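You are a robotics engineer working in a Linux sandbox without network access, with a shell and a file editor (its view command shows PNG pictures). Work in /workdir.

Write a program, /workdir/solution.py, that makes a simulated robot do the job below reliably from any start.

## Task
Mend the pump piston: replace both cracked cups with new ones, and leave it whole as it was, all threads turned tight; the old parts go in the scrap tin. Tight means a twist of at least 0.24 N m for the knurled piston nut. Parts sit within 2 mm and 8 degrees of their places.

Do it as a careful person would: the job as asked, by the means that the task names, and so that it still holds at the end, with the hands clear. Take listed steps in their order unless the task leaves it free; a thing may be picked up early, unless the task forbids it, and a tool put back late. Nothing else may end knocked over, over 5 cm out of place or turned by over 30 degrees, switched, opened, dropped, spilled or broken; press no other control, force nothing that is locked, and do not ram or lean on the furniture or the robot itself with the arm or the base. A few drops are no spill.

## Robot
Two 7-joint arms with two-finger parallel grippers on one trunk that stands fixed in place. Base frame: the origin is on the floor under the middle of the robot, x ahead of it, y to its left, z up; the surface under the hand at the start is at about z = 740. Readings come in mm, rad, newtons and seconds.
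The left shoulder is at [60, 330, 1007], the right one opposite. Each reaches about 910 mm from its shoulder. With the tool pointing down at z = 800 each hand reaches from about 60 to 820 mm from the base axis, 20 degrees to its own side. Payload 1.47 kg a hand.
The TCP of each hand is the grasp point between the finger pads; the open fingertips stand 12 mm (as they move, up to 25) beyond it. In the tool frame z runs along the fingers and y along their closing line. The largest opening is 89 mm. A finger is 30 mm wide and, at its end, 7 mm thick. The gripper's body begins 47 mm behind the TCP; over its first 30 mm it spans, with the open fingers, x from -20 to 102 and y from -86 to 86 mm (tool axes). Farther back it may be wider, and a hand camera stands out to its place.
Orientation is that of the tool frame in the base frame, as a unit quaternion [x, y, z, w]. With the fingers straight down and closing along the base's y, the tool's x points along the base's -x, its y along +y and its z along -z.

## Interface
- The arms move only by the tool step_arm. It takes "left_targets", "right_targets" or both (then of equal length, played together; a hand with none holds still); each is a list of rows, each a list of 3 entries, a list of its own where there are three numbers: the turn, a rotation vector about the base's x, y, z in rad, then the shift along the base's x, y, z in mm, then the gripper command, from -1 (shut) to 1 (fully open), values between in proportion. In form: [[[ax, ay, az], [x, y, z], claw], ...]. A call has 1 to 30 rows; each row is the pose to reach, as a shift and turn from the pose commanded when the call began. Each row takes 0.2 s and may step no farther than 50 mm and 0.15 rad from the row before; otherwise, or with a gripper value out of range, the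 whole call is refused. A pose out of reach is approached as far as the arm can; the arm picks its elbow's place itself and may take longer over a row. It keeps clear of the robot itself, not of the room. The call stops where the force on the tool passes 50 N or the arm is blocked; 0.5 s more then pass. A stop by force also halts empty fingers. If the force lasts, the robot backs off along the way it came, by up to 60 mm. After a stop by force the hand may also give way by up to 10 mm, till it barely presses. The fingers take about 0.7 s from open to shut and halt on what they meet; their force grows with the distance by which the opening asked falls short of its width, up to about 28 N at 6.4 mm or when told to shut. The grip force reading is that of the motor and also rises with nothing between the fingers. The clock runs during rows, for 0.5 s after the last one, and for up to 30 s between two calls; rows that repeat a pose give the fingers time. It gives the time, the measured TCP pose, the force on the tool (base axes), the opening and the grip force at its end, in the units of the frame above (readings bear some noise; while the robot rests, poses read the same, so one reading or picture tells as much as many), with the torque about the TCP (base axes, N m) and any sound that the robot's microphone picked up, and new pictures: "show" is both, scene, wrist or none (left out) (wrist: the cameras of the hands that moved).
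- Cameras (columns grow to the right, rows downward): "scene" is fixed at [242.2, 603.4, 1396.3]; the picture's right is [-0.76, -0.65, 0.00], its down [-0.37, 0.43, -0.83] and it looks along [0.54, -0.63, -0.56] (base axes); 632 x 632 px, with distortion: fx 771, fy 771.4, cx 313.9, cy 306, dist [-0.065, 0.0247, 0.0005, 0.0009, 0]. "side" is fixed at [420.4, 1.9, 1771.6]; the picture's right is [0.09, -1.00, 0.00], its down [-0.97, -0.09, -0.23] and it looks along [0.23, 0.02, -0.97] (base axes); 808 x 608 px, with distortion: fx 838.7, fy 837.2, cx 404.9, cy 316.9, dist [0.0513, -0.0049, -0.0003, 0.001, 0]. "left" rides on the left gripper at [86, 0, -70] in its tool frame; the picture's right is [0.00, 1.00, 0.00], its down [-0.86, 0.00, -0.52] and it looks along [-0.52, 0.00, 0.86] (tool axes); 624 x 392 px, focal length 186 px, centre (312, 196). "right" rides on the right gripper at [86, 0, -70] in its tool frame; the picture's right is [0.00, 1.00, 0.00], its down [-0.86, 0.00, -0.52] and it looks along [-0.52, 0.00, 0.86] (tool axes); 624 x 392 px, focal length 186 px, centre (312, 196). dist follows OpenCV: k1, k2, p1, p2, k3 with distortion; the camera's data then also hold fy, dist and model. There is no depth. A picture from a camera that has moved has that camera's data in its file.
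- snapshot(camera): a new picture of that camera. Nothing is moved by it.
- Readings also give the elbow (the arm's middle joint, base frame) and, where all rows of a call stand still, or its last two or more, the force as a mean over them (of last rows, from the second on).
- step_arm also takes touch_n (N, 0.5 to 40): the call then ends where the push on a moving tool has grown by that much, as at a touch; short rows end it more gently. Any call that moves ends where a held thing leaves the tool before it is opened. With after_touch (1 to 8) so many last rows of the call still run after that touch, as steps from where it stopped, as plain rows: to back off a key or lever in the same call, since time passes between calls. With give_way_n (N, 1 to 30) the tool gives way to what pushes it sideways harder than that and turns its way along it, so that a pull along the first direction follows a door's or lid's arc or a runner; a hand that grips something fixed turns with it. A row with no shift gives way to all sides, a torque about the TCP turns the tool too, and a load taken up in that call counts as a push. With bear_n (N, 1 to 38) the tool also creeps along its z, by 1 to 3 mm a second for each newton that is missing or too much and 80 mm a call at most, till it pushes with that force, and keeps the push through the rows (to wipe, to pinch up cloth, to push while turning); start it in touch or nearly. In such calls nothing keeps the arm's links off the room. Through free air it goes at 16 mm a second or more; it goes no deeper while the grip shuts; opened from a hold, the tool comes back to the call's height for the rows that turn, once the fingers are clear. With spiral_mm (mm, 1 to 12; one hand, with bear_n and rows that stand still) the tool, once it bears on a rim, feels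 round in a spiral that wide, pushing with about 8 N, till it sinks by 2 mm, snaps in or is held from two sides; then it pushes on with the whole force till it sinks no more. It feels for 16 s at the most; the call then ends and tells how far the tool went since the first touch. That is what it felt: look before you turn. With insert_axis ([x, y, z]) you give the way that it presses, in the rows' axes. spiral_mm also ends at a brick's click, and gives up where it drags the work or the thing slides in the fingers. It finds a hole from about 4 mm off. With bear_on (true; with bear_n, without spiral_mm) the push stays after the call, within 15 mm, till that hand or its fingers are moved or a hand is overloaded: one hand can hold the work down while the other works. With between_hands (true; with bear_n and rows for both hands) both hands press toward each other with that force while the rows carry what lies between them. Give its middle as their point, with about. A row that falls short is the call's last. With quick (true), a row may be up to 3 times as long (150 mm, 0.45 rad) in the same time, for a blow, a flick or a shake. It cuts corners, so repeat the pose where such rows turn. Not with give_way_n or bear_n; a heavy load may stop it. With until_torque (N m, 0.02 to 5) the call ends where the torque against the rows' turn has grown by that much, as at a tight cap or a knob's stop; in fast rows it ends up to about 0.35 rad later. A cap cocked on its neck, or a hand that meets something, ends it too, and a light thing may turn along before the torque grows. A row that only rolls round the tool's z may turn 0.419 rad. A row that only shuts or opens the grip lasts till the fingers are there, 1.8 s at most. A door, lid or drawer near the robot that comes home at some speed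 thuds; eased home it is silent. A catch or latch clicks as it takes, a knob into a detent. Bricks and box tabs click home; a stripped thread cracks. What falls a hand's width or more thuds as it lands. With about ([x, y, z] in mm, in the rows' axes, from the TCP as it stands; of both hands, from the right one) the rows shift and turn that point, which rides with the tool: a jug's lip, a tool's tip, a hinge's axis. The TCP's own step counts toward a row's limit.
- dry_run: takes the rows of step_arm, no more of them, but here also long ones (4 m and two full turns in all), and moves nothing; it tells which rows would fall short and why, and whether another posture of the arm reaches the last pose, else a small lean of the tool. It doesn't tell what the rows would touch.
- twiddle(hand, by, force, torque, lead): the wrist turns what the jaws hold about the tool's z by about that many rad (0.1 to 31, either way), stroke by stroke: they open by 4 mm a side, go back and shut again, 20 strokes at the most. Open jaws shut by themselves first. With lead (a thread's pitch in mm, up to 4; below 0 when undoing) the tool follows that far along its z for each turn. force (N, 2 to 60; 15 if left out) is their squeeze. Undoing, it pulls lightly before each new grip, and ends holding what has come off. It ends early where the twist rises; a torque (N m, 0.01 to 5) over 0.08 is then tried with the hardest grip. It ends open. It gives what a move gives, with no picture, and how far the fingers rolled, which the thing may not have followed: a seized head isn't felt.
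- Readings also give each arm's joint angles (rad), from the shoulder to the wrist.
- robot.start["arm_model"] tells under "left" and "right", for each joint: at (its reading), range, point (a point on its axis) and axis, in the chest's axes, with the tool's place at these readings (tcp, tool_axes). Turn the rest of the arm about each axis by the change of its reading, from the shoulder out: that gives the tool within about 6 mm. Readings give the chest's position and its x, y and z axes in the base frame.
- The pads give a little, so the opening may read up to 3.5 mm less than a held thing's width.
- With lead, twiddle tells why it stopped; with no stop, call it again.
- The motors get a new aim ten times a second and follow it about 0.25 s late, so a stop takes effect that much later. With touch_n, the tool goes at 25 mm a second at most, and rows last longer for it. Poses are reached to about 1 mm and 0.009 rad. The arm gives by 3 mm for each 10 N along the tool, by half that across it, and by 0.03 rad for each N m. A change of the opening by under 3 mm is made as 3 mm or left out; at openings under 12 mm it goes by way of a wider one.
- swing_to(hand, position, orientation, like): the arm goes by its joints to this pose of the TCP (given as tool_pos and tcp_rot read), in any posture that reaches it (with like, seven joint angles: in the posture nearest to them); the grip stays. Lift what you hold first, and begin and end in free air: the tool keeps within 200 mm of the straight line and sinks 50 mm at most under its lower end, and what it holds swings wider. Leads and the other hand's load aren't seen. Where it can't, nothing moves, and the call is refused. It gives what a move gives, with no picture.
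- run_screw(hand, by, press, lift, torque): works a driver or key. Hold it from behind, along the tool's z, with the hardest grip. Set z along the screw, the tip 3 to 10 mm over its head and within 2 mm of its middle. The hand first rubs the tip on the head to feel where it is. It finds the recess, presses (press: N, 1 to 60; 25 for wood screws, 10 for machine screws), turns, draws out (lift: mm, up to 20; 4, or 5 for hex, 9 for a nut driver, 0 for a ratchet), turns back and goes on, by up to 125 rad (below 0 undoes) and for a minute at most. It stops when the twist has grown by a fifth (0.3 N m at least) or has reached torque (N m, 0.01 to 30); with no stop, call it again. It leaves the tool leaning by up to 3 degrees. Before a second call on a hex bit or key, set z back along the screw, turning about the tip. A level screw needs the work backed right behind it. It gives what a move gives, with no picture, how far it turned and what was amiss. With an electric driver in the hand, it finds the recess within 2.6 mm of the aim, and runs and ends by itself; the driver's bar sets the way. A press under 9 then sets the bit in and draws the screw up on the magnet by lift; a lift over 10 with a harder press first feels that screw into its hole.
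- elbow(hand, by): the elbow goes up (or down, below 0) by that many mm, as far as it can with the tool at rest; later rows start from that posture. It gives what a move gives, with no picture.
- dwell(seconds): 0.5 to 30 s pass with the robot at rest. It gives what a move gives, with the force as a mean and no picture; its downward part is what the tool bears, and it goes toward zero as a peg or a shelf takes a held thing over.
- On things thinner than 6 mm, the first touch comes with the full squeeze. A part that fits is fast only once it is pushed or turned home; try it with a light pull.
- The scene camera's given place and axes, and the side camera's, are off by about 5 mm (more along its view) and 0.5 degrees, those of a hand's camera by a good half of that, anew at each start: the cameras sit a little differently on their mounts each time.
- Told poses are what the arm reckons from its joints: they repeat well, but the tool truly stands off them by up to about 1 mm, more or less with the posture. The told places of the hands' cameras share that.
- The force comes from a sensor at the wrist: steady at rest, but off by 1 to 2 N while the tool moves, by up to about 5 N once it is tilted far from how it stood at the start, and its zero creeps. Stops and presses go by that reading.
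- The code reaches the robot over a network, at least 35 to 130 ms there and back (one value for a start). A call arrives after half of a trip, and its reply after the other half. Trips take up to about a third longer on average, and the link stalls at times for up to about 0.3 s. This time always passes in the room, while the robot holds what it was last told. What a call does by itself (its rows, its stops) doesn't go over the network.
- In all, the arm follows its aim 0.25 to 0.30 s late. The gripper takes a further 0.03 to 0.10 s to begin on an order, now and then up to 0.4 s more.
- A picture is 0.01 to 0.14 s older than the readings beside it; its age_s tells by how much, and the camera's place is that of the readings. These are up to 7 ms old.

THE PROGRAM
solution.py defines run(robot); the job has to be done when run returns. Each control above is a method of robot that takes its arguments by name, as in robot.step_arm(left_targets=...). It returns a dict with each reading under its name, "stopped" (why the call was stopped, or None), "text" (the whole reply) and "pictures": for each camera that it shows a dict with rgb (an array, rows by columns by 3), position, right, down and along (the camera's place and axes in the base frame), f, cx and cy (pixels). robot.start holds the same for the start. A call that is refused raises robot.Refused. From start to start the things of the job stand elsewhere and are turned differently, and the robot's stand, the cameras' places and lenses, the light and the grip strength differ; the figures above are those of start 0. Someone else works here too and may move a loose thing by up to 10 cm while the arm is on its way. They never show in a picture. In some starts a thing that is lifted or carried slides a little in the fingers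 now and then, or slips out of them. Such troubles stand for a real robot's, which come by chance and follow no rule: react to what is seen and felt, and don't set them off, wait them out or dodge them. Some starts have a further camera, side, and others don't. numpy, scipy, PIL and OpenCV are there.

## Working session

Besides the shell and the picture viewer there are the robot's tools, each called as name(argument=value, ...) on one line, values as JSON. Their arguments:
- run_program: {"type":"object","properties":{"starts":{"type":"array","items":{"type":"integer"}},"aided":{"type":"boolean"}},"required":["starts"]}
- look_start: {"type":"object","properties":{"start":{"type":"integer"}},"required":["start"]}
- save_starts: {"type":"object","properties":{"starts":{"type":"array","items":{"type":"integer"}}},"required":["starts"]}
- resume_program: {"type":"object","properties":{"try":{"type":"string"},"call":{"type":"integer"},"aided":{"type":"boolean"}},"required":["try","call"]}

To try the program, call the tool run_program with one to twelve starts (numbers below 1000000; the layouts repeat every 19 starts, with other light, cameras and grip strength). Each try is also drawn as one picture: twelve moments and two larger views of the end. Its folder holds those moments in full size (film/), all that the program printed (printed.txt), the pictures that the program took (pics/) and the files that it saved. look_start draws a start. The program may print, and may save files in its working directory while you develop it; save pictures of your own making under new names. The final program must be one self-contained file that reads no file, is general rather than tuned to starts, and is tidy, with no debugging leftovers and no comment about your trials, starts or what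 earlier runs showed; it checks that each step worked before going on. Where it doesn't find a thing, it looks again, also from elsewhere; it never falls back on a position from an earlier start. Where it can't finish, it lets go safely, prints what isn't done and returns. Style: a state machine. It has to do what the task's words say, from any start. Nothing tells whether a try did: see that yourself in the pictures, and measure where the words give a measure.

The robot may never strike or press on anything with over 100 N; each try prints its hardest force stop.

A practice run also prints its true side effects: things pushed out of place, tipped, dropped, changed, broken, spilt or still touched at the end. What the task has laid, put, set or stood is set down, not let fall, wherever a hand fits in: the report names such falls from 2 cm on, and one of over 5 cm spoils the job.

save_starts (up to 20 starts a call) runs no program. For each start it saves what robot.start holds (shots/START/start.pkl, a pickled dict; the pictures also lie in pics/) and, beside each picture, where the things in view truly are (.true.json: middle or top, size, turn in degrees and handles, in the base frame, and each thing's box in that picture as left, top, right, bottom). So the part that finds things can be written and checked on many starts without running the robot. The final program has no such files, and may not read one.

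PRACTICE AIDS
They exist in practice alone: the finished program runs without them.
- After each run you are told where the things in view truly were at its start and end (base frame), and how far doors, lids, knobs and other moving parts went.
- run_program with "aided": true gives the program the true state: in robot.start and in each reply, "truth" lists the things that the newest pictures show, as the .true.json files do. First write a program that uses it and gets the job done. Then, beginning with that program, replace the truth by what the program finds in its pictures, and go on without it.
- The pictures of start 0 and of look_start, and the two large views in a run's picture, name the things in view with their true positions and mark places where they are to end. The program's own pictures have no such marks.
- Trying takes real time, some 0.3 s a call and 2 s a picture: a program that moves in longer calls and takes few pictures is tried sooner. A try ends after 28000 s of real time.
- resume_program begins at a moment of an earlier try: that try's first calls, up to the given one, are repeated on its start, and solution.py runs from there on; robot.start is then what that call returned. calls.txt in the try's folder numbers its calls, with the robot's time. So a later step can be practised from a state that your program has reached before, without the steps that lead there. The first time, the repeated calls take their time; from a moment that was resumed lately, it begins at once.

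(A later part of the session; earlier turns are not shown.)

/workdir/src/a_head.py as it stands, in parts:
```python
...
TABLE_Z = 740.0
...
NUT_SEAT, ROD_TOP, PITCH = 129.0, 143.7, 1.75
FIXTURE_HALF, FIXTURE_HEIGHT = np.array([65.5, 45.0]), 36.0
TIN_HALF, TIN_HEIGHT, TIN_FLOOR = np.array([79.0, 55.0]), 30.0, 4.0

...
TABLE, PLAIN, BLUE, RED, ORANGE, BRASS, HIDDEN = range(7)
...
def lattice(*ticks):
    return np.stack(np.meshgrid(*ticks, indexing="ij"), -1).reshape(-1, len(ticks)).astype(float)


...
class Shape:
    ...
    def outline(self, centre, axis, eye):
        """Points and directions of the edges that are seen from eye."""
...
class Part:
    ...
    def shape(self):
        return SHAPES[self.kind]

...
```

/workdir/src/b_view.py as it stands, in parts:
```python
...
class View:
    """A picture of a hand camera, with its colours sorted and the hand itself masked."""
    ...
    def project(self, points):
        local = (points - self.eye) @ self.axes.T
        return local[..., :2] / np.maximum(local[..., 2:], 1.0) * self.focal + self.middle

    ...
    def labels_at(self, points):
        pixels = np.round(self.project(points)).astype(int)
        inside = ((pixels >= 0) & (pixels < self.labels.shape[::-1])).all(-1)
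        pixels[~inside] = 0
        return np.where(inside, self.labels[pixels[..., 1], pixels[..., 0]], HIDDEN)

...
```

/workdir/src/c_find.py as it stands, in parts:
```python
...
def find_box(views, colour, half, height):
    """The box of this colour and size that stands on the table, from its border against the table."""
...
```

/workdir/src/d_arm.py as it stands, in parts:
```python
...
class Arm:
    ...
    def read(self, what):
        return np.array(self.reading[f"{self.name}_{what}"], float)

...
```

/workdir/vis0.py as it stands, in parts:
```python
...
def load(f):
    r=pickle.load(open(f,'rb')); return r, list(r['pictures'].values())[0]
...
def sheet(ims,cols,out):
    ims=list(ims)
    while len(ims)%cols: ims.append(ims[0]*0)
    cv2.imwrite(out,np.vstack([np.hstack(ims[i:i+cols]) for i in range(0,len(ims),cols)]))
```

```bash
cd /workdir && cat src/e_job.py src/z_debug.py
```

```text
# ---------------------------------------------------------------- the job

TILTS = (0, 10, -10, 15, -15, 20, -20, 25, -25, 30, -30, 35, -35)
OLD_STACK = ["cracked cup", "spacer", "cracked cup", "follower", "nut"]
NEW_STACK = [kind for kind, _ in STACK] + ["nut"]
SEATS = [seat for _, seat in STACK] + [NUT_SEAT]


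class Job:
    """The state machine. Each state is a method that returns the next state, or None at the end."""
    SETBACKS = 25

    def __init__(self, robot):
        self.robot = robot
        self.arms = [Arm(robot, "left"), Arm(robot, "right")]
        self.fitter = self.arms[0]      # the arm that works at the piston
        self.active = None              # the one arm that is away from its home pose
        self.bench = Bench()
        self.stack = list(OLD_STACK)    # what is on the rod, from below
        self.in_doubt = None            # a part that may or may not be on the rod
        self.owed = 0                   # cracked cups that are off the rod but not in the tin
        self.rod_known = self.tight = self.done = False

    def run(self):
        state, setbacks = self.survey, 0
        while state is not None:
            try:
                state = state()
            except (Setback, self.robot.Refused) as trouble:
                setbacks += 1
                print(f"Setback in {state.__name__}: {trouble}")
                if setbacks <= self.SETBACKS:
                    state = self.recover
                else:
                    state = self.give_up if setbacks == self.SETBACKS + 1 else None
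        print("The piston is mended." if self.done else f"Not done: {self.what_is_left()}.")

    def what_is_left(self):
        left = [f"the rod carries {', '.join(self.stack) or 'nothing'}"] * (self.stack != NEW_STACK)
        left += ["the nut is not tight"] * (not self.tight)
        left += [f"{self.owed} cracked cup(s) lie outside the tin"] * (self.owed > 0)
        return "; ".join(left) or "the last check was not passed"

    # ---- states

    def survey(self):
        """Calibrate both hand cameras, and map the table."""
        views = []
        for arm in self.arms:
            arm.set_opening(FULL_GAP)
            arm.go_home()
        for arm in self.arms:
            for pose in self.lookouts(arm)[:2]:
                self.use(arm).travel(pose, rest=1)
                if not arm.correction.any():
                    correction, contrast = camera_correction(arm.look())
                    if contrast < 10:
                        raise Setback(f"the {arm.name} camera does not show its fingers")
                    arm.correction = correction
                views.append(arm.look())
        fixture = find_box(views, BLUE, FIXTURE_HALF, 8)
        for arm, pose in itertools.takewhile(lambda _: fixture is None, self.tour(skip=2)):
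            self.use(arm).travel(pose)
            views.append(arm.look())
            fixture = find_box(views, BLUE, FIXTURE_HALF, 8)
        if fixture is None:
            raise Setback("the piston is not to be seen")
        self.bench.fixture, self.bench.rod = fixture, at(fixture.centre, 0)
        for view in views:
            self.bench.update(view, within=500)
        self.bench.tin = find_box(views, RED, TIN_HALF, TIN_HEIGHT) or self.bench.tin
        self.bench.map_clutter(views)
        self.fitter = min(self.arms, key=lambda arm: apart(arm.shoulder, fixture.centre))
        return self.find_rod

    def find_rod(self):
        """Look at the rod's end from four sides: the mean is its axis, the spread the camera's error."""
        arm, bench = self.use(self.fitter), self.bench
        arm.travel(self.at_rod(SAFE_Z), rest=1)
        view = arm.look()
        guess, contrast = find_rod_end(view, bench.rod, 12)
        bench.update(view)
        bench.map_clutter([view])
        places, views = [], []
        for roll in ROLL[0] + 90 * np.arange(4):
            if contrast < .12:
                raise Setback("the rod's end is not to be seen")
            arm.move(arm.over(guess, TABLE_Z + ROD_TOP + 22, roll), rest=2)
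            views.append(arm.look())
            place, contrast = find_rod_end(views[-1], guess, 3)
            places.append(place)
        bench.rod = np.mean(places, 0)
        errors = np.array([(place - bench.rod) @ view.tool_axes for place, view in zip(places, views)])
        if np.abs(errors - errors.mean(0)).max() > 1.2:
            raise Setback("the views of the rod disagree")
        arm.correction = arm.correction - errors.mean(0)
        for view in views:
            bench.update(view)
        bench.map_clutter(views)
        self.rod_known = True
        return self.choose

    def choose(self):
        if self.owed:
            return self.scrap
        if "cracked cup" in self.stack:
            return self.unscrew if self.stack[-1] == "nut" else self.strip
        if self.stack != NEW_STACK:
            return self.fetch
        return self.inspect if self.tight else self.screw_on

    def unscrew(self):
        """Undo the nut stroke by stroke until a light pull lifts it."""
        arm = self.use(self.fitter)
        height = self.look_at_rod()
        if height is None:
            raise Setback("the nut is not to be seen on the rod")
        self.tight = False
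        for _ in range(14):
            self.take_nut(height, undo=True)
            rise = PITCH * (ROLL[1] - ROLL[0]) / 360
            if arm.roll(ROLL[1] - ROLL[0], rise):
                raise Setback("the nut does not turn")
            height = min(height + rise, ROD_TOP - 4.5)
            before = arm.read("ft_force")[2]
            self.in_doubt = self.stack.pop()
            arm.move(arm.pose.raised(2.5), step=1.25, rest=2)
            if before - arm.read("ft_force")[2] < 2.5:
                return self.lift_off
            self.stack.append(self.in_doubt)
            self.in_doubt = None
            arm.move(arm.pose.raised(-2.5))
            arm.release()
        raise Setback("the nut does not come off")

    def strip(self):
        """Grip the rod's topmost part."""
        arm, kind = self.use(self.fitter), self.stack[-1]
        height = self.look_at_rod()
        part = self.on_rod(kind, SEATS[len(self.stack) - 1] if height is None else height)
        arm.set_opening(part.shape.width + 16)
        pose = self.at_rod(0).bringing(grip_point(part.shape, 0), part.centre)
        arm.move(pose.raised(12))
        if arm.move(pose, step=4, rest=1, touch_n=8):
            raise Setback(f"the fingers met something beside the {kind}")
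        self.in_doubt = self.stack.pop()
        if not arm.grip(part):
            raise Setback(f"the {kind} is not between the fingers")
        return self.lift_off

    def lift_off(self):
        """Draw the held part off the rod."""
        arm = self.fitter
        clear = TABLE_Z + ROD_TOP + 6 - arm.load(arm.pose).points()[:, 2].min()
        if arm.move(arm.pose.raised(max(clear, 0)), step=5, touch_n=14):
            raise Setback(f"the {arm.held.kind} sticks on the rod")
        arm.move(arm.pose.level(SAFE_Z), rest=1)
        self.check_hold(arm)
        self.in_doubt = None
        if arm.held.kind == "cracked cup":
            self.owed += 1
            return self.put_in_tin
        return self.park

    def park(self):
        """Set the held part down on a free spot that the arm which needs it next can reach."""
        arm = self.active
        taker = self.fitter
        if arm.held.kind == "cracked cup":
            taker = min(self.arms, key=lambda a: apart(a.shoulder, self.find_tin().centre))
        for _ in range(4):
            pose = self.plan_parking(arm, taker)
            arm.travel(pose.level(SAFE_Z), rest=1)
            self.check_hold(arm)
            if self.is_free(arm, pose):
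                self.set_down(arm, pose, TABLE_Z)
                return self.choose
        raise Setback("there is no free spot on the table")

    def scrap(self):
        """Pick a cracked cup off the table, with a grip that also serves at the tin."""
        tin = self.find_tin()
        part = self.find("cracked cup")
        for tilt, arm in itertools.product(TILTS, sorted(self.arms, key=lambda a: apart(a.shoulder, tin.centre))):
            plan = plan_hand(arm, self.bench, part, tilt, part.shape.width + 16, but=part)
            if plan and self.plan_tin(arm, tilt, grip_point(part.shape, tilt)):
                return self.put_in_tin if self.pick(arm, part, plan[1]) else self.scrap
        return self.park if self.pick_anyhow(part) else self.scrap

    def put_in_tin(self):
        """Set the held cracked cup down in the tin, or on the table if this grip does not reach it."""
        arm = self.active
        for _ in range(4):
            if self.bench.tin is None:
                self.find_tin(arm)
            pose = self.plan_tin(arm, arm.pose.tilt, arm.held.centre)
            if pose is None:
                break
            planned = self.bench.tin
            arm.travel(pose.level(SAFE_Z), rest=1)
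            self.check_hold(arm)
            if self.bench.tin is planned:
                break
            if self.bench.tin is not None and apart(planned.centre, self.bench.tin.centre) < 12:
                pose = self.plan_tin(arm, arm.pose.tilt, arm.held.centre, near=pose)
                if pose is None:
                    break
                arm.move(pose.level(SAFE_Z))
                self.set_down(arm, pose, TABLE_Z + TIN_FLOOR)
                self.owed -= 1
                return self.choose
        return self.park

    def fetch(self):
        """Get the next part into the fitter's upright hand; from afar it comes by way of the table."""
        part = self.find(NEW_STACK[len(self.stack)])
        plan = plan_hand(self.fitter, self.bench, part, 0, part.shape.width + 16, but=part)
        if plan:
            return self.fit if self.pick(self.fitter, part, plan[1]) else self.fetch
        return self.park if self.pick_anyhow(part) else self.fetch

    def fit(self):
        """Lower the held part over the rod, down to its seat; the nut, down to the start of its thread."""
        arm, kind = self.fitter, self.fitter.held.kind
        seat = SEATS[len(self.stack)]
        arm.travel(self.at_rod(SAFE_Z), rest=1)
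        self.check_hold(arm)

        def with_underside_at(height):
            return self.at_rod(0).bringing(arm.held.centre, self.on_rod(kind, height).centre)

        def underside():
            return arm.load(arm.pose).centre[2] - arm.held.shape.height / 2 - TABLE_Z

        goal = ROD_TOP - 4.5 if kind == "nut" else seat
        self.in_doubt = kind
        arm.move(with_underside_at(ROD_TOP + 5), rest=1)
        for force in (4, 8, 12):
            arm.move(with_underside_at(goal - 4), step=3 if kind != "nut" else 1.5, touch_n=force)
            if underside() < goal + 2:
                break
            arm.play([(0 * Z, 0 * Z)] * 3, arm.pose, bear_n=force + 2, spiral_mm=3)
        if underside() > goal + 2:
            raise Setback(f"the {kind} does not go down on the rod")
        self.stack.append(kind)
        self.in_doubt = None
        arm.release()
        if kind != "nut":
            height = self.look_at_rod()
            if height != seat:
                self.in_doubt = self.stack.pop()
                raise Setback(f"the {kind} is not on its seat")
        return self.choose

    def screw_on(self):
        """Run the nut down its thread stroke by stroke, and tighten it."""
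        arm = self.use(self.fitter)
        height = self.look_at_rod()
        if height is None:
            self.in_doubt = self.stack.pop()
            raise Setback("the nut is not to be seen on the rod")
        height = min(height, ROD_TOP - 4.5)
        for _ in range(12):
            stroke = min(ROLL[1] - ROLL[0], (height - NUT_SEAT - 1) / PITCH * 360)
            if stroke < 45:
                break
            self.take_nut(height, undo=False)
            stopped = arm.roll(-stroke, -PITCH * stroke / 360, until_torque=.25)
            arm.release()
            if stopped:
                break
            height -= PITCH * stroke / 360
        return self.tighten

    def tighten(self):
        arm = self.fitter
        arm.move(self.at_rod(arm.pose.tcp[2], 180))
        arm.reading = self.robot.twiddle(hand=arm.name, by=2 * np.pi * 1.5, force=14, torque=TIGHT, lead=PITCH)
        arm.adopt_measured()
        arm.opening = arm.gap
        rose = "torque" in (arm.reading["stopped"] or "")
        height = self.look_at_rod()
        if not rose:
            raise Setback("the nut has not come to a stop")
        if height != NUT_SEAT:
            print("Setback in tighten: the nut is jammed above its seat")
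            return self.unscrew
        self.tight = True
        return self.choose

    def inspect(self):
        """Count the cracked cups in the tin, and take the hands away."""
        self.done = True
        self.use(None)
        return None

    def recover(self):
        """Let go of anything that is stuck or lost, back off, and find out what is on the rod."""
        arm = self.active
        if arm is not None:
            arm.adopt_measured()
            on_rod = self.bench.rod is not None and apart(arm.pose.tcp, self.bench.rod) < 15 \
                and arm.pose.tcp[2] < SAFE_Z - 15
            if arm.held is not None and arm.still_holds() and not on_rod:
                return self.park
            arm.held = None
            arm.set_opening(max(arm.opening, arm.gap + 10, 66) if arm.gap < 75 else FULL_GAP)
            arm.move(arm.pose.level(max(SAFE_Z, arm.pose.tcp[2])), step=20)
        if not self.rod_known:
            return self.survey
        if self.in_doubt:
            self.stack.append(self.in_doubt)
            if self.look_at_rod() is None:
                self.owed += self.stack.pop() == "cracked cup"
            self.in_doubt = None
        return self.choose

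    def give_up(self):
        self.use(None)
        return None

    # ---- steps that the states share

    def use(self, arm):
        """Make this the working arm, after sending the other one home."""
        if self.active is not None and self.active is not arm:
            self.active.go_home()
        self.active = arm
        return arm

    def at_rod(self, z, roll=ROLL[0] + 10):
        return self.fitter.over(self.bench.rod, z, roll)

    def on_rod(self, kind, height):
        return Part(kind, at(self.bench.rod, TABLE_Z + height + SHAPES[kind].height / 2), Z)

    def look_at_rod(self):
        """The height of the part that should be topmost on the rod: its seat, higher up, or None."""
        arm = self.use(self.fitter)
        pose = self.at_rod(TABLE_Z + ROD_TOP + 36)
        if apart(arm.pose.tcp, pose.tcp) < 5:
            arm.move(arm.pose.level(pose.tcp[2]))
            arm.move(pose, rest=1)
        else:
            arm.travel(pose, rest=1)
        if arm.gap < 60:
            arm.set_opening(66)
        view = arm.look()
        seat = SEATS[len(self.stack) - 1]
        height, merit = height_on_rod(view, self.bench.rod, self.stack[-1], seat)
        self.bench.update(view)
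        if merit < .6:
            return None
        return seat if height < seat + 3.5 else height

    def take_nut(self, height, undo):
        """Wind the open hand back to the start of a stroke, and grip the nut."""
        arm = self.fitter
        nut = self.on_rod("nut", height)
        roll = ROLL[0] if undo == (arm.side > 0) else ROLL[1]
        pose = self.at_rod(0, roll).bringing(grip_point(nut.shape, 0), nut.centre)
        if abs(pose.yaw - arm.pose.yaw) > 20:
            arm.roll(pose.yaw - arm.pose.yaw)
        arm.move(pose, step=15, rest=1)
        if not arm.grip(nut):
            raise Setback("the nut is not between the fingers")

    @staticmethod
    def lookouts(arm):
        """Poses that show this arm's side of the table: near, far, and from further viewpoints."""
        spots = [(330, 200, 190, 30, 0), (540, 150, 280, 30, 25), (560, 330, 240, 30, 10), (640, 170, 220, 180, 0),
                 (480, -40, 240, 30, 10), (420, 330, 240, 110, 0), (420, 100, 240, 180, 0), (600, 60, 220, 100, 0)]
        return [arm.over((x, arm.side * y), TABLE_Z + z, roll, tilt) for x, y, z, roll, tilt in spots]

    def tour(self, skip=0, only=None):
        arms = [only] if only else sorted(self.arms, key=lambda arm: arm is not self.active)
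        return [(arm, pose) for arm in arms for pose in self.lookouts(arm)[skip:]]

    def look_round(self, wanted, what, only=None):
        """Go from lookout to lookout until wanted() gives something."""
        for arm, pose in self.tour(only=only):
            if wanted() is not None:
                break
            self.use(arm).travel(pose, rest=1)
            self.observe(arm, within=450)
        if wanted() is None:
            raise Setback(f"the {what} is not to be seen")
        return wanted()

    def find_tin(self, only=None):
        return self.look_round(lambda: self.bench.tin, "scrap tin", only)

    def find(self, kind):
        def nearest():
            parts = [p for p in self.bench.parts
                     if p.kind == kind and not (kind == "cracked cup" and self.bench.in_tin(p))]
            return min(parts, key=lambda p: (p.score < SURE, apart(p.centre, self.fitter.shoulder)), default=None)

        return self.look_round(nearest, kind)

    def observe(self, arm, view=None, **where):
        view = view or arm.look()
        if arm.held is not None:
            view.hide(view.from_tool(arm.held.points()))
        self.bench.update(view, **where)
        return view

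    def check_hold(self, arm):
        """See that the part is still in the hand, and take in the rest of that picture."""
        view = arm.look()
        expected = Part(arm.held.kind, view.from_tool(arm.held.centre), view.tool_axes @ arm.held.axis)
        seen = in_hand(view, expected)
        TRACE("hold", arm, view, expected, seen)
        if not arm.still_holds():
            raise Setback(f"the {arm.held.kind} is no longer in the {arm.name} hand")
        self.observe(arm, view)

    def pick(self, arm, part, pose):
        """Take a part off the table and lift it. False if a closer look calls for another plan."""
        def there(tolerance):
            same_kind = [p for p in self.bench.parts if p.kind == part.kind and p.axis @ part.axis > .9]
            return next((p for p in same_kind if apart(p.centre, part.centre) < tolerance), None)

        local = pose.local(part.centre)
        self.use(arm).travel(pose.level(SAFE_Z), rest=1)
        arm.set_opening(part.shape.width + 16)
        for rise, tolerance in ((34, 12), (None, 5)):
            self.observe(arm)
            part = there(tolerance)
            if part is None:
                return False
            pose = pose.bringing(local, part.centre)
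            if self.bench.clearance(pose.points(hand_points(arm.opening)), part) < 2:
                return False
            if rise:
                arm.move(pose.raised(rise), rest=2)
        TRACE("pick", arm, part)
        if arm.move(pose, step=5, rest=1, touch_n=6):
            raise Setback(f"the fingers met something beside the {part.kind}")
        if not arm.grip(part):
            raise Setback(f"the {part.kind} is not between the fingers")
        self.bench.parts = [p for p in self.bench.parts if p is not part]
        self.check_hold(arm)
        arm.move(pose.raised(30), step=15)
        return True

    def pick_anyhow(self, part):
        """Take a part with whichever arm and tilt suit its place best."""
        plans = [(plan_hand(arm, self.bench, part, tilt, part.shape.width + 16, but=part), arm)
                 for arm in self.arms for tilt in TILTS]
        plans = [(plan, arm) for plan, arm in plans if plan]
        if not plans:
            self.bench.parts = [p for p in self.bench.parts if p is not part]
            raise Setback(f"no hand gets at the {part.kind}")
        (_, pose), arm = min(plans, key=lambda item: item[0][0])
        return self.pick(arm, part, pose)

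    def plan_parking(self, arm, taker):
        bench, load = self.bench, arm.load(arm.pose)
        spots = lattice(np.arange(340, 600, 20), np.arange(-320, 321, 20), [TABLE_Z + load.shape.height / 2])
        room = [bench.fixture.distance(spots) - 10, bench.room_at(spots) - 40, apart(spots, bench.rod) - 70]
        room += [apart(spots, p.centre) - p.shape.radius for p in bench.parts]
        room += [bench.tin.distance(spots)] if bench.tin is not None else []
        cost = apart(spots, bench.rod) + apart(spots, taker.shoulder) / 4 + 8 * np.maximum(75 - np.min(room, 0), 0)
        for spot in spots[np.argsort(cost)[:40]]:
            part = Part(load.kind, spot, Z)
            plan = plan_hand(arm, bench, part, arm.pose.tilt, load.shape.width + 14, arm.held.centre)
            if plan and plan_hand(taker, bench, part, 0, load.shape.width + 16):
                return plan[1]
        raise Setback("there is no free spot on the table")

    def plan_tin(self, arm, tilt, local, near=None):
        """The best pose for setting a cracked cup down in the tin, or None."""
        bench, shape, options = self.bench, SHAPES["cracked cup"], []
        for u, v in lattice((-38, 38, -28, 28, 0), (0, -12, 12)):
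            cup = Part("cracked cup", bench.tin.point(u, v, TABLE_Z + TIN_FLOOR + shape.height / 2), Z)
            if near is not None and apart(cup.centre, near.points(local)) > 20 or bench.clearance(cup.points()) < 4:
                continue
            plan = plan_hand(arm, bench, cup, tilt, shape.width + 8, local)
            if plan:
                options.append((plan[0] - abs(u) / 8, plan[1]))
        return min(options, key=lambda option: option[0], default=(0, None))[1]

    def is_free(self, arm, pose):
        points = np.vstack([pose.points(hand_points(arm.held.shape.width + 14)), arm.load(pose).points()])
        return self.bench.clearance(points) > 4

    def set_down(self, arm, pose, floor):
        """Lower the held part until it touches, let go, and see that it lies there."""
        pose = pose.raised(floor - arm.load(pose).points()[:, 2].min())
        arm.move(pose.raised(40 if floor > TABLE_Z else 32))
        for force in (3, 5):
            arm.move(pose.raised(-5), step=3, touch_n=force)
            if arm.pose.tcp[2] < pose.tcp[2] + 4:
                break
        else:
            arm.move(pose.raised(40))
            raise Setback(f"something lies under the {arm.held.kind}")
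        load = arm.load(arm.pose)
        arm.release(8 if floor > TABLE_Z else 14)
        arm.move(arm.pose.raised(38), step=15, rest=1)
        self.bench.parts.append(replace(resting(load.kind, load.centre, Z, floor), score=SOMETHING))
        self.observe(arm)


def run(robot):
    Job(robot).run()


# ================================================================ development harness
import pickle, time, traceback, io, contextlib
LOG=open('log.txt','w'); VIEWS=[]; STATE={'truth':[],'n':0,'clock':0}
def log(*a): print(*a,file=LOG,flush=True)
def rr(v,n=1): return np.round(np.asarray(v,float),n).tolist()
def true_near(c):
    T=[t for t in STATE['truth'] if 'centre' in t]
    if not T: return ''
    t=min(T,key=lambda t:np.linalg.norm(np.array(t['centre'])-c)); return f"TRUE {t['name']} {t['centre']} tilt {t['tilt']} z {t['foot_top_z']}"
def TRACE(what,arm,*a):
    if what=='hold':
        view,e,s=a; log(f"  HOLD {e.kind} exp {rr(e.centre)} d_tool {rr((s.centre-e.centre)@view.tool_axes,2)} lean {np.degrees(np.arccos(min(1,s.axis@e.axis))):.0f} score {s.score:.2f}",true_near(e.centre))
    if what=='pick': log(f"  PICK {a[0].kind} {rr(a[0].centre)} {a[0].score:.2f}",true_near(a[0].centre))
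class Proxy:
    def __init__(s,r): s.r=r; s.start=r.start; s.Refused=r.Refused
    def __getattr__(s,name):
        def f(**k):
            try: r=getattr(s.r,name)(**k)
            except s.Refused as e: log('REFUSED',name,e); STATE['n']+=1; raise
            STATE['n']+=1
            if r.get('pictures') and 'truth' in r: STATE['truth']=r['truth']
            h='left' if 'left_targets' in k else 'right' if 'right_targets' in k else k.get('hand')
            if h and h+'_tool_pos' in r:
                STATE['clock']=r['clock']; rows=k.get(h+'_targets',[[[0]*3,[0]*3,0]])
                ex=[l for l in r['text'].split('\n') if not l.startswith(('left_','right_','clock','chest','stop')) and 'joints allow' not in l]
                log(f"{STATE['n']:4d} t={r['clock']:.1f} {h[0]} {name[:4]} n{len(rows)} d={rr(rows[-1][1])} w={np.linalg.norm(rows[-1][0]):.2f} p={r[h+'_tool_pos']} F={r[h+'_ft_force']} Tz={r[h+'_ft_torque'][2]} g={r[h+'_finger_gap']}/{r[h+'_grip_force']} j7={r[h+'_joint angles'][6]:.2f} el={r[h+'_elbow'][2]:.0f}",{a:b for a,b in k.items() if 'targets' not in a} or '',(r['stopped'] or '')[:150],ex or '')
                if any('heard' in l for l in ex): print('  call',STATE['n'],ex)
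            return r
        return f
_look=Arm.look
def look(s):
    v=_look(s); VIEWS.append(dict(n=STATE['n'],hand=s.name,corr=s.correction,gap=s.gap,truth=STATE['truth'],held=None if s.held is None else (s.held.kind,s.held.centre,s.held.axis),state=STATE.get('state')))
    log(f"{STATE['n']:4d} look {s.name}"); return v
Arm.look=look
_update=Bench.update
def update(s,view,*a,**k):
    t=time.process_time(); r=_update(s,view,*a,**k)
    log('  BENCH',None if s.tin is None else (rr(s.tin.centre),round(float(s.tin.yaw%180)),r),[(p.kind,*rr(p.centre[:2]),rr(p.axis[2],0),round(float(p.score),2)) for p in s.parts],f'{time.process_time()-t:.1f}s'); return r
Bench.update=update
_hor=height_on_rod
def height_on_rod(view,rod,kind,seat):
    r=_hor(view,rod,kind,seat); log('  ROD',kind,seat,r,true_near(at(rod,TABLE_Z+seat+SHAPES[kind].height/2))); return r
def _wrap(name):
    f=getattr(Job,name)
    def g(s):
        STATE['state']=name; log('==',name,s.stack,'owed',s.owed,'doubt',s.in_doubt)
        try: return f(s)
        except Setback as e: log('!! SETBACK',e); print(f"[call {STATE['n']}]",end=' '); raise
    g.__name__=name; setattr(Job,name,g)
for _n in 'survey find_rod unscrew strip lift_off park scrap put_in_tin fetch fit screw_on tighten inspect recover give_up turn_over'.split():
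    if hasattr(Job,_n): _wrap(_n)
def run(robot):
    job=Job(Proxy(robot))
    try:
        job.run()
        if 'EXTRA' in globals(): EXTRA(job)
    except Exception: log(traceback.format_exc()); print(traceback.format_exc()[-700:])
    print('fitter',job.fitter.name,'rod',None if job.bench.rod is None else rr(job.bench.rod[:2]),'calls',STATE['n'],'looks',len(VIEWS),'clock',STATE['clock'])
    pickle.dump(dict(views=VIEWS,rod=job.bench.rod,room=job.bench.room,fixture=None if job.bench.fixture is None else (job.bench.fixture.centre,job.bench.fixture.yaw)),open('views.pkl','wb'))
```

```bash
cd /workdir && cat t1.py | head -50 && ls runs/008_start1 runs/008_start1/pics | head -60 && head -30 runs/008_start1/log.txt && cat runs/008_start1/pics/008_left.json; cat shots/1/pics/*scene*.true.json | head -c 2500
```

```text
import sys,pickle,time
exec(open('src/a_head.py').read()+open('src/b_view.py').read())
from vis0 import sheet,Cam
def vw(f,corr=np.zeros(3)):
    r=pickle.load(open(f,'rb')); h,p=list(r['pictures'].items())[0]
    return View(p,corr,r['last'][h+'_finger_gap']),r
PAL=np.array([(60,120,60),(170,170,170),(255,80,0),(0,0,255),(0,150,255),(0,255,255),(40,0,40)],np.uint8)
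def crop(v,parts,half=55,sc=4,centre=None):
    u=np.round(v.project(parts[0].centre if centre is None else centre)).astype(int)
    u=np.clip(u,-100,[720,490])
    im=cv2.copyMakeBorder(v.rgb,200,200,200,200,0)[u[1]-half+200:u[1]+half+200,u[0]-half+200:u[0]+half+200]
    im=cv2.resize(np.clip(255*(im/255)**.7,0,255).astype(np.uint8),None,fx=sc,fy=sc,interpolation=cv2.INTER_CUBIC)[...,::-1].copy()
    for p in parts:
        for q in (v.project(p.shape.outline(p.centre,p.axis,v.eye)[0])-u+half+0.5)*sc-0.5: cv2.circle(im,tuple(np.round(q).astype(int)),1,(255,255,0),-1)
    return im
if __name__=='__main__':
    cal=pickle.load(open('cal.pkl','rb')); C={}
    for s,(h,x,P) in cal.items():
        for k in('left','right'):
            t=time.time(); v,_=vw(f'runs/007_start{s}/f_{k}_89.pkl'); c,q=camera_correction(v); C[s,k]=c
            if k==h:
                o=[camera_correction(vw(f'runs/007_start{s}/{n}.pkl')[0]) for n in('survey','p0','p2')]
                print(s,np.round(MOUNT_AXES@c,2),round(q),np.round(x[:3],2),[(np.round(MOUNT_AXES@a,2).tolist(),round(b)) for a,b in o],round(time.time()-t,2))
    pickle.dump(C,open('corr.pkl','wb'))
    ims=[]
    for f in ('007_start0/f_left_89','007_start5/f_right_40','007_start14/survey','007_start8/p7','006_start2/hover_new cup0','006_start2/put_cracked1'):
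        s=int(f.split('start')[1].split('/')[0]); h=list(pickle.load(open(f'runs/{f}.pkl','rb'))['pictures'])[0]
        v,_=vw(f'runs/{f}.pkl',C[s,h]); im=(255*(v.rgb/255)**.6).astype(np.uint8)[...,::-1].copy()
        cv2.drawContours(im,cv2.findContours(v.hand_mask.astype(np.uint8),cv2.RETR_LIST,cv2.CHAIN_APPROX_NONE)[0],-1,(0,0,255))
        ims.append(np.vstack([im,PAL[v.labels]]))
    sheet(ims,3,'/tmp/a.png')
runs/008_start1:
calls.txt
film
film.png
log.txt
pics
printed.txt
solution.py
views.pkl

runs/008_start1/pics:
000_left.json
000_left.png
000_right.json
000_right.png
000_scene.json
000_scene.png
000_side.json
000_side.png
008_left.json
008_left.png
009_left.json
009_left.png
013_left.json
013_left.png
017_right.json
017_right.png
018_right.json
018_right.png
022_right.json
022_right.png
024_right.json
024_right.png
027_right.json
027_right.png
031_right.json
031_right.png
034_right.json
034_right.png
036_right.json
036_right.png
039_right.json
039_right.png
043_left.json
043_left.png
046_left.json
046_left.png
050_left.json
050_left.png
053_left.json
053_left.png
055_left.json
055_left.png
058_left.json
058_left.png
068_left.json
068_left.png
072_left.json
072_left.png
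077_right.json
== survey ['cracked cup', 'spacer', 'cracked cup', 'follower', 'nut'] owed 0 doubt None
   1 t=0.8 l step n1 d=[0.0, 0.0, 0.0] w=0.00 p=[407.4, 219.6, 1072.3] F=[0.1, 0.1, 0.0] Tz=0.0 g=88.8/0.0 j7=-2.37 el=1259   
   2 t=2.6 l step n5 d=[-97.3, 110.3, -72.3] w=0.52 p=[310.1, 330.2, 1000.0] F=[0.2, -0.1, 0.4] Tz=0.0 g=88.8/0.0 j7=-1.98 el=1177   
   3 t=3.4 r step n1 d=[0.0, 0.0, 0.0] w=0.00 p=[371.5, -124.8, 1137.2] F=[0.3, 0.0, 0.1] Tz=0.0 g=88.8/0.1 j7=-2.44 el=1299   
   4 t=5.4 r step n7 d=[-61.3, -205.3, -137.2] w=0.52 p=[309.5, -330.3, 999.1] F=[0.1, -0.4, 0.0] Tz=0.0 g=88.8/0.0 j7=-2.23 el=1220   
   5 t=6.9 l step n4 d=[20.0, -130.0, -64.0] w=0.45 p=[329.3, 199.6, 935.4] F=[0.0, -0.1, 0.2] Tz=0.0 g=88.8/0.1 j7=-2.10 el=1236   
   6 t=7.9 l step n2 d=[0.0, 0.0, -6.0] w=0.00 p=[330.1, 199.9, 929.9] F=[0.2, 0.0, 0.3] Tz=0.0 g=88.8/0.0 j7=-2.10 el=1236   
   7 look left
   8 look left
   9 t=9.2 l step n1 d=[0.0, 0.0, 6.0] w=0.00 p=[329.9, 199.4, 936.6] F=[0.1, 0.1, 0.1] Tz=0.0 g=88.8/0.1 j7=-2.10 el=1235   
  10 t=11.2 l step n7 d=[210.0, -50.0, 84.0] w=0.45 p=[540.5, 149.9, 1020.7] F=[0.7, -0.6, 0.2] Tz=0.05 g=88.8/0.0 j7=-2.12 el=1297   
  11 look left
  12 t=13.6 l step n8 d=[-230.0, 180.0, -20.0] w=0.56 p=[309.8, 330.2, 999.7] F=[0.1, 0.1, -0.2] Tz=0.01 g=88.8/0.1 j7=-1.96 el=1173   
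  13 t=15.0 r step n4 d=[19.8, 130.0, -64.0] w=0.45 p=[329.4, -200.0, 935.0] F=[0.3, 0.1, 0.1] Tz=0.0 g=88.8/0.1 j7=-2.37 el=1272   
  14 t=16.0 r step n2 d=[0.0, 0.0, -6.0] w=0.00 p=[329.5, -200.1, 929.4] F=[0.3, 0.0, 0.1] Tz=0.0 g=88.8/0.0 j7=-2.37 el=1273   
  15 look right
  16 look right
  17 t=17.2 r step n1 d=[0.0, 0.0, 6.0] w=0.00 p=[329.8, -200.4, 936.4] F=[0.4, 0.3, 0.4] Tz=-0.01 g=88.8/0.0 j7=-2.37 el=1272   
  18 t=19.2 r step n7 d=[210.0, 50.0, 84.0] w=0.45 p=[540.2, -150.2, 1019.7] F=[0.5, -0.1, -0.2] Tz=0.0 g=88.8/0.1 j7=-2.27 el=1304   
  19 look right
  20 t=21.1 r step n5 d=[20.0, -180.0, -40.0] w=0.44 p=[560.4, -330.9, 980.1] F=[0.3, 0.2, -0.1] Tz=-0.01 g=88.8/0.2 j7=-2.52 el=1301   
  21 look right
  22 t=26.0 r step n20 d=[80.0, 160.0, -20.0] w=2.35 p=[639.7, -170.3, 959.8] F=[-0.2, -0.2, 0.4] Tz=0.0 g=88.8/0.1 j7=-0.27 el=1228   
  23 look right
  24 t=31.4 r step n22 d=[-140.8, 184.8, 17.6] w=2.70 p=[499.4, 14.8, 977.9] F=[0.2, 0.1, 0.1] Tz=0.0 g=88.8/0.1 j7=-2.28 el=1281   
  25 t=32.7 r step n3 d=[-19.2, 25.2, 2.4] w=0.37 p=[479.9, 39.3, 979.5] F=[0.1, -0.2, 0.2] Tz=0.0 g=88.8/0.1 j7=-2.59 el=1285   
  26 look right
  27 t=37.3 r step n18 d=[-60.0, -370.0, 0.0] w=2.12 p=[419.8, -330.1, 980.1] F=[0.1, 0.2, 0.4] Tz=0.0 g=88.8/0.0 j7=-1.00 el=1290   
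  28 look right
  29 t=40.2 r step n6 d=[0.0, 230.0, 0.0] w=0.65 p=[419.6, -100.6, 980.0] F=[0.7, 0.0, 0.3] Tz=0.0 g=88.8/0.0 j7=0.02 el=1304   
{"position": [244.2, 192.6, 999.5], "right": [-0.0765, 0.997, -0.0002], "down": [0.8518, 0.0654, 0.5199], "along": [0.5184, 0.0396, -0.8542], "f": 185.9, "cx": 312.0, "cy": 196.0, "age_s": 0.117}{"time_s": 0.0, "things": [{"name": "new cup", "centre": [704.0, 320.0, 747.0], "size": [52.0, 51.0, 15.0], "yaw": -51.0, "tilt": 0, "foot_top_z": [740.0, 755.0], "box": [278, 214, 307, 238]}, {"name": "piston spacer", "centre": [650.0, -10.0, 830.0], "size": [39.0, 37.0, 23.0], "yaw": -90.0, "tilt": 0, "foot_top_z": [819.0, 842.0], "box": [305, 331, 333, 343]}, {"name": "new cup", "centre": [753.0, 186.0, 747.0], "size": [52.0, 51.0, 15.0], "yaw": 132.0, "tilt": 0, "foot_top_z": [740.0, 755.0], "box": [327, 256, 359, 281]}, {"name": "piston follower", "centre": [650.0, -10.0, 857.0], "size": [39.0, 37.0, 23.0], "yaw": -90.0, "tilt": 0, "foot_top_z": [846.0, 869.0], "box": [305, 313, 333, 330]}, {"name": "knurled piston nut", "centre": [650.0, -10.0, 876.0], "size": [36.0, 36.0, 15.0], "yaw": -90.0, "tilt": 0, "foot_top_z": [869.0, 884.0], "box": [305, 293, 333, 320]}, {"name": "cracked cup", "centre": [650.0, -10.0, 822.0], "size": [52.0, 51.0, 15.0], "yaw": -90.0, "tilt": 0, "foot_top_z": [815.0, 830.0], "box": [299, 326, 339, 351]}, {"name": "cracked cup", "centre": [650.0, -10.0, 849.0], "size": [52.0, 51.0, 15.0], "yaw": -90.0, "tilt": 0, "foot_top_z": [842.0, 857.0], "box": [299, 308, 339, 337]}, {"name": "scrap", "top": [730.0, -240.0, 744.0], "size": [154.0, 104.0], "yaw": -90.0}]}
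```

```bash
cd /workdir && cat > tl.py <<'EOF'
"""offline: load a run's views with the current sources"""
import sys,pickle,json,glob,os,time
exec(''.join(open(f'/workdir/src/{n}.py').read() for n in ('a_head','b_view','c_find','d_arm')))
from PIL import Image
from vis0 import sheet
PAL=np.array([(60,120,60),(170,170,170),(255,80,0),(0,0,255),(0,150,255),(0,255,255),(40,0,40)],np.uint8)
class Run:
    def __init__(s,d):
        d=glob.glob(f'/workdir/runs/{d}*')[0] if not os.path.isdir(d) else d
        s.d=d; s.meta=pickle.load(open(d+'/views.pkl','rb')); s.V=s.meta['views']
        s.files=sorted([f for f in glob.glob(d+'/pics/*.png') if not os.path.basename(f).startswith('000') and ('left' in f or 'right' in f)],key=lambda f:int(os.path.basename(f).split('_')[0]))
    def view(s,k,corr=None):
        f=s.files[k]; p=json.load(open(f[:-4]+'.json')); p['rgb']=np.array(Image.open(f).convert('RGB'))
        m=s.V[k]; return View(p,m['corr'] if corr is None else corr,m['gap'])
    def at(s,n): return [k for k,m in enumerate(s.V) if m['n']==n][0]
    def call(s,n): return s.view(s.at(n))
def bgr(v,g=.7): return np.clip(255*(v.rgb/255)**g,0,255).astype(np.uint8)[...,::-1].copy()
def crop(v,parts,half=55,sc=4,centre=None):
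    u=np.round(v.project(parts[0].centre if centre is None else centre)).astype(int)
    u=np.clip(u,-100,[720,490])
    im=cv2.copyMakeBorder(bgr(v),200,200,200,200,0)[u[1]-half+200:u[1]+half+200,u[0]-half+200:u[0]+half+200]
    im=cv2.resize(im,None,fx=sc,fy=sc,interpolation=cv2.INTER_CUBIC)
    for p in parts:
        for q in (v.project(p.shape.outline(p.centre,p.axis,v.eye)[0])-u+half+0.5)*sc-0.5: cv2.circle(im,tuple(np.round(q).astype(int)),1,(255,255,0),-1)
    return im
def rr(v,n=1): return np.round(np.asarray(v,float),n).tolist()
EOF
cat > t5.py <<'EOF'
from tl import *
R=Run('008_start1')
ims=[]
for k in (1,2,4,5,6,7,8,9):
    v=R.view(k)
    # top-down at fixture level
    g=lattice(np.arange(760,540,-.5),np.arange(110,-130,-.5),[TABLE_Z+8]).reshape(440,480,3)
    px=v.project(g).astype(np.float32)
    im=cv2.remap(bgr(v),px,None,cv2.INTER_CUBIC); lab=PAL[v.labels_at(g)]
    for half,c in (((65.5,45),(0,0,255)),((75,45),(255,255,255))):
        for a in(im,lab): cv2.rectangle(a,(int((110-(-10+half[0]))*2),int((760-(650+half[1]))*2)),(int((110-(-10-half[0]))*2),int((760-(650-half[1]))*2)),c,1)
    ims.append(np.vstack([im,lab]))
sheet(ims,4,'/tmp/a.png')
EOF
python t5.py
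```

```text
(no output)
```

View /tmp/a.png

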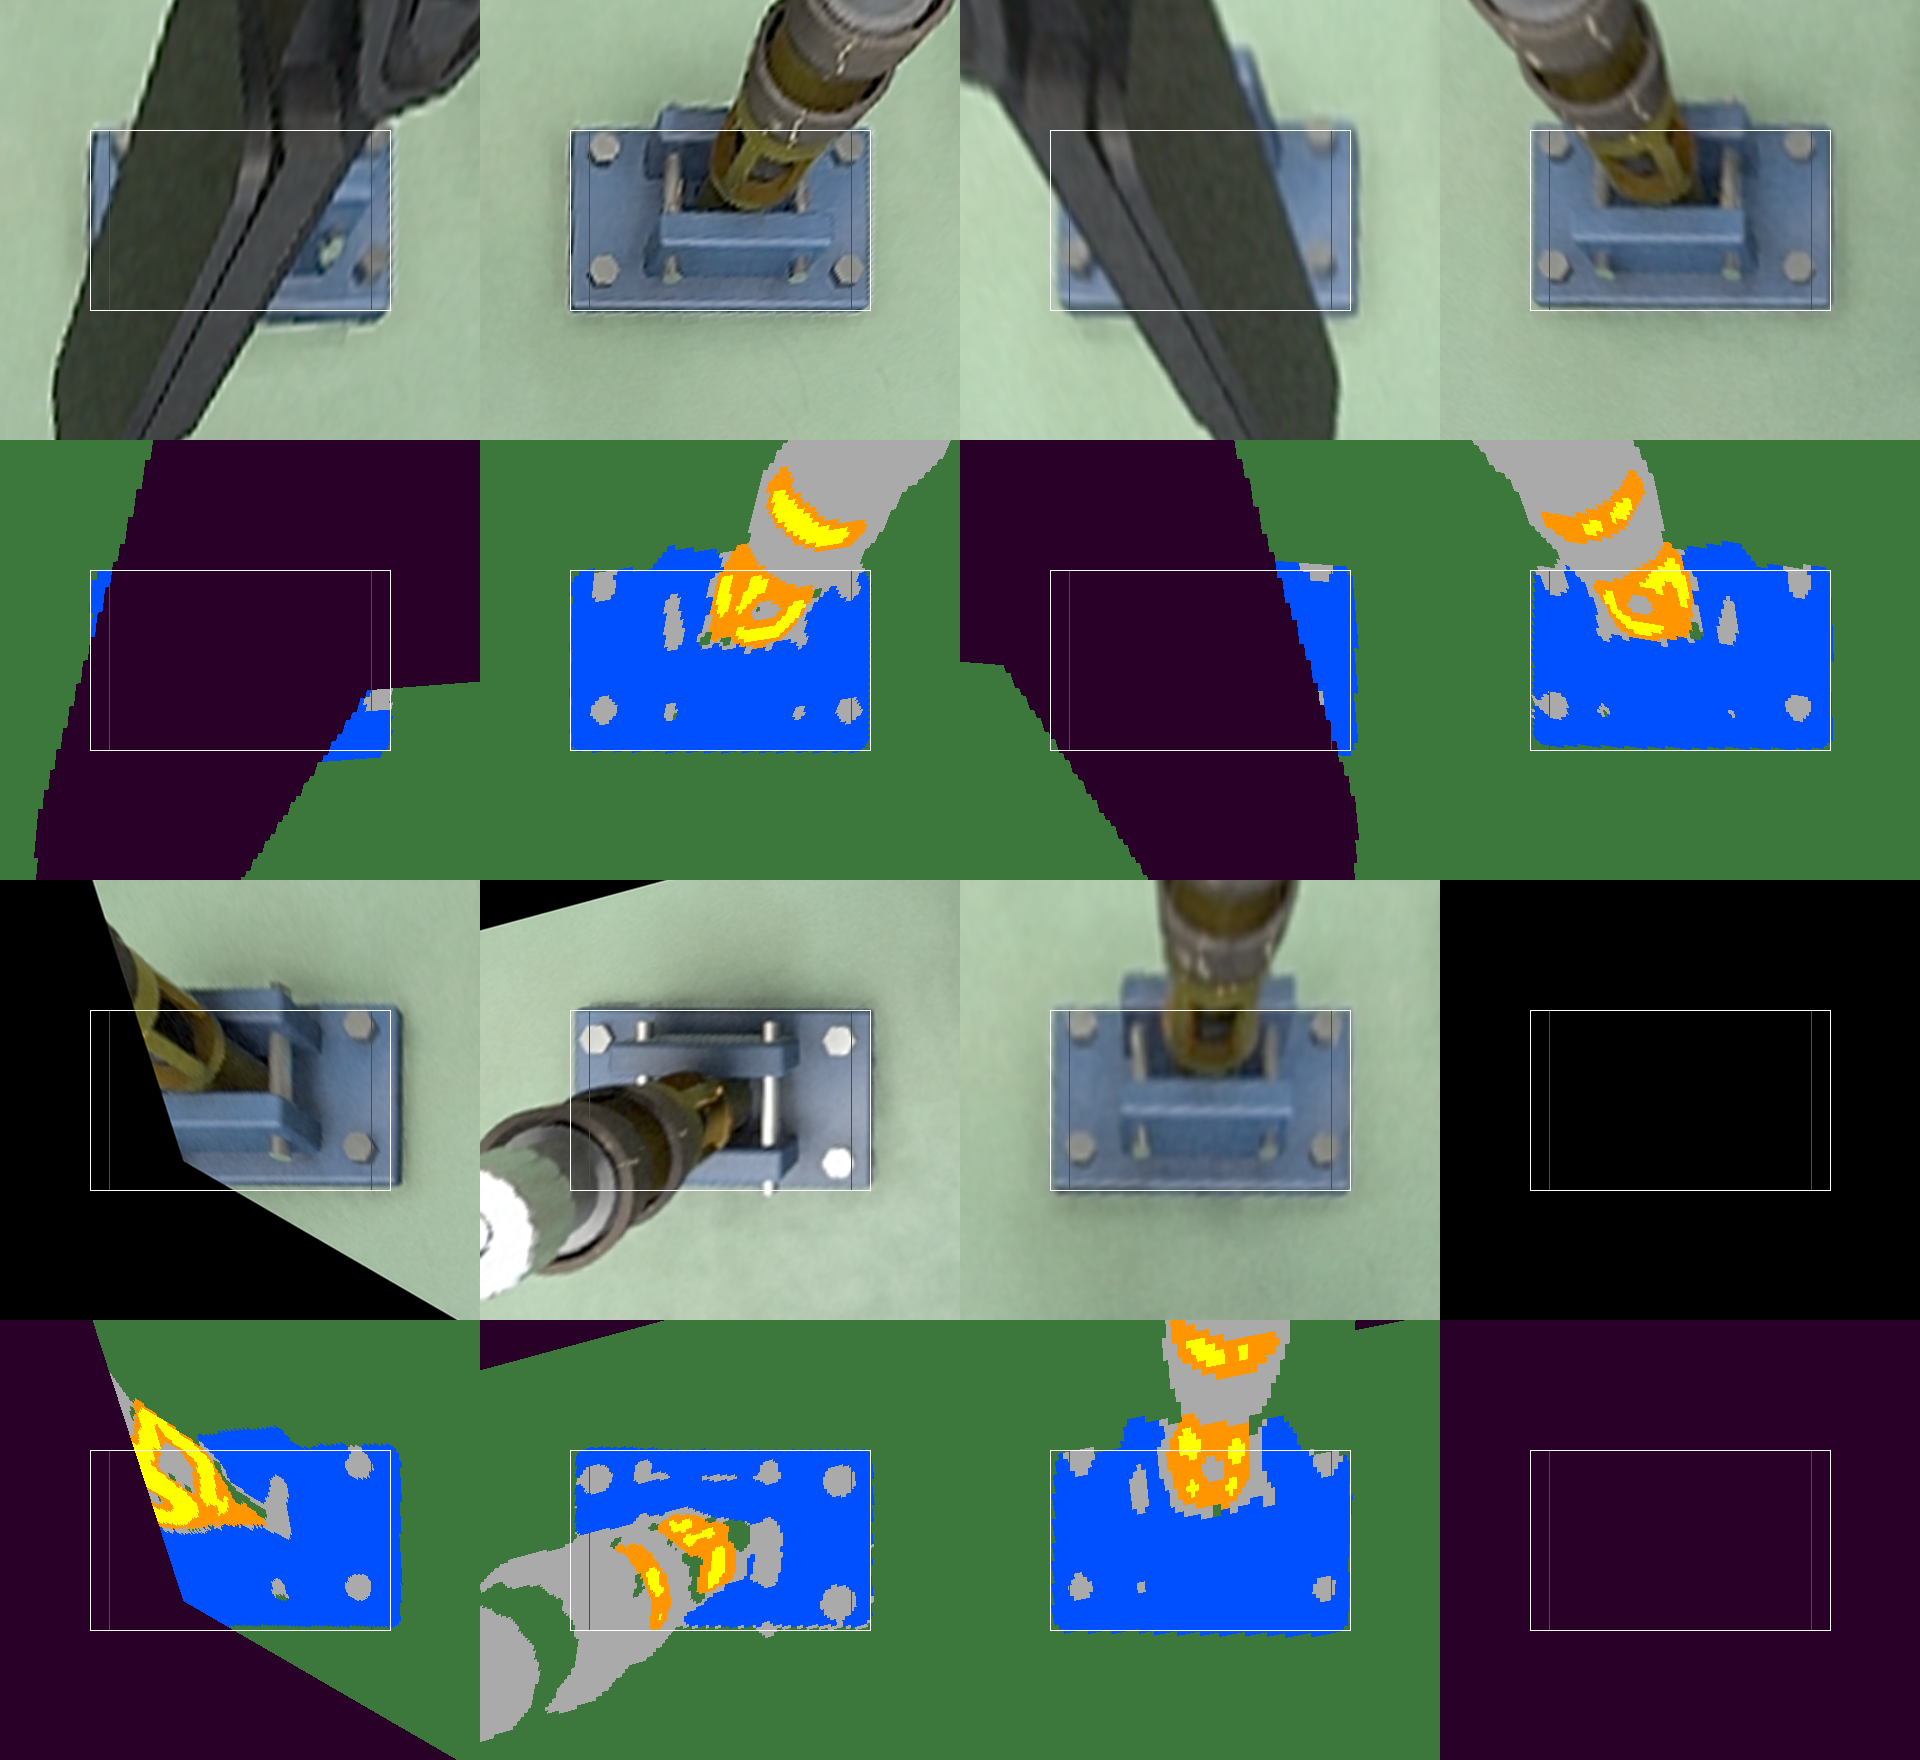

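```bash
cd /workdir && sed -i 's/np.array(\[65.5, 45.0\])/np.array([75.0, 45.0])/; s/np.array(\[79.0, 55.0\])/np.array([80.0, 55.0])/' src/a_head.py && cat > t5.py <<'EOF'
from tl import *
R=Run('008_start1')
ims=[]
V=[R.view(k) for k in range(18)]
print(find_box([V[k] for k in (1,2,4,5)],BLUE,FIXTURE_HALF,8))
for k,v in enumerate(V):
    print(k,find_box([v],BLUE,FIXTURE_HALF,8),find_box([v],RED,TIN_HALF,TIN_HEIGHT))
for k in (4,5,6,7):
    v=R.view(k)
    g=lattice(np.arange(840,620,-.5),np.arange(-120,-360,-.5),[TABLE_Z+30]).reshape(440,480,3)
    px=v.project(g).astype(np.float32)
    im=cv2.remap(bgr(v),px,None,cv2.INTER_CUBIC); lab=PAL[v.labels_at(g)]
    for half,c in (((80,55),(255,255,255)),):
        for a in(im,lab): cv2.rectangle(a,(int((120-half[0])*2),int((110-half[1])*2)),(int((120+half[0])*2),int((110+half[1])*2)),c,1)
    ims.append(np.vstack([im,lab]))
sheet(ims,4,'/tmp/a.png')
EOF
python t5.py
```

```text
Rectangle(centre=array([653.46512304, -10.73513718]), yaw=np.float64(89.83012250703646), half=array([75., 45.]))
0 None Rectangle(centre=array([ 736.10085534, -242.9954133 ]), yaw=np.float64(89.78379606569894), half=array([80., 55.]))
1 None Rectangle(centre=array([ 737.79377504, -248.73606309]), yaw=np.float64(90.51770237208247), half=array([80., 55.]))
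2 Rectangle(centre=array([652.33389845, -10.79136873]), yaw=np.float64(89.83470257281299), half=array([75., 45.])) Rectangle(centre=array([ 735.51412357, -246.08140743]), yaw=np.float64(90.01798255980574), half=array([80., 55.]))
3 None Rectangle(centre=array([ 740.10565617, -244.44073278]), yaw=np.float64(88.22222490385448), half=array([80., 55.]))
4 None Rectangle(centre=array([ 738.87223788, -244.30987566]), yaw=np.float64(88.21543751684682), half=array([80., 55.]))
5 Rectangle(centre=array([654.51064694, -10.50677347]), yaw=np.float64(89.41137904804684), half=array([75., 45.])) Rectangle(centre=array([ 735.42999128, -242.25680717]), yaw=np.float64(89.76103525991816), half=array([80., 55.]))
6 Rectangle(centre=array([655.34824553, -11.16785853]), yaw=np.float64(88.89212135040307), half=array([75., 45.])) Rectangle(centre=array([ 735.49557209, -243.59043623]), yaw=np.float64(89.82556583261837), half=array([80., 55.]))
7 Rectangle(centre=array([650.84354309, -10.88161778]), yaw=np.float64(89.60903684291384), half=array([75., 45.])) Rectangle(centre=array([ 729.46689118, -241.36379539]), yaw=np.float64(89.68905241981587), half=array([80., 55.]))
8 Rectangle(centre=array([652.44644722, -10.49423028]), yaw=np.float64(89.32962750188598), half=array([75., 45.])) Rectangle(centre=array([ 734.05755186, -244.7163988 ]), yaw=np.float64(89.763439621209), half=array([80., 55.]))
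9 None Rectangle(centre=array([ 733.90533787, -244.97099075]), yaw=np.float64(89.4748551935292), half=array([80., 55.]))
10 None None
11 Rectangle(centre=array([651.81263964, -12.33969048]), yaw=np.float64(89.4208723991998), half=array([75., 45.])) Rectangle(centre=array([ 732.63776848, -246.59552504]), yaw=np.float64(89.49841250629362), half=array([80., 55.]))
12 Rectangle(centre=array([654.81599141, -12.69791608]), yaw=np.float64(92.85520865012244), half=array([75., 45.])) None
13 Rectangle(centre=array([649.15477739,  -7.68691577]), yaw=np.float64(89.86106067219426), half=array([75., 45.])) None
14 Rectangle(centre=array([651.07026708, -11.51671834]), yaw=np.float64(90.05344177575209), half=array([75., 45.])) Rectangle(centre=array([ 732.7609015 , -245.21364539]), yaw=np.float64(89.10548021299955), half=array([80., 55.]))
15 None None
16 None None
17 Rectangle(centre=array([650.14829704,  -9.01278806]), yaw=np.float64(89.92394489466828), half=array([75., 45.])) None
```

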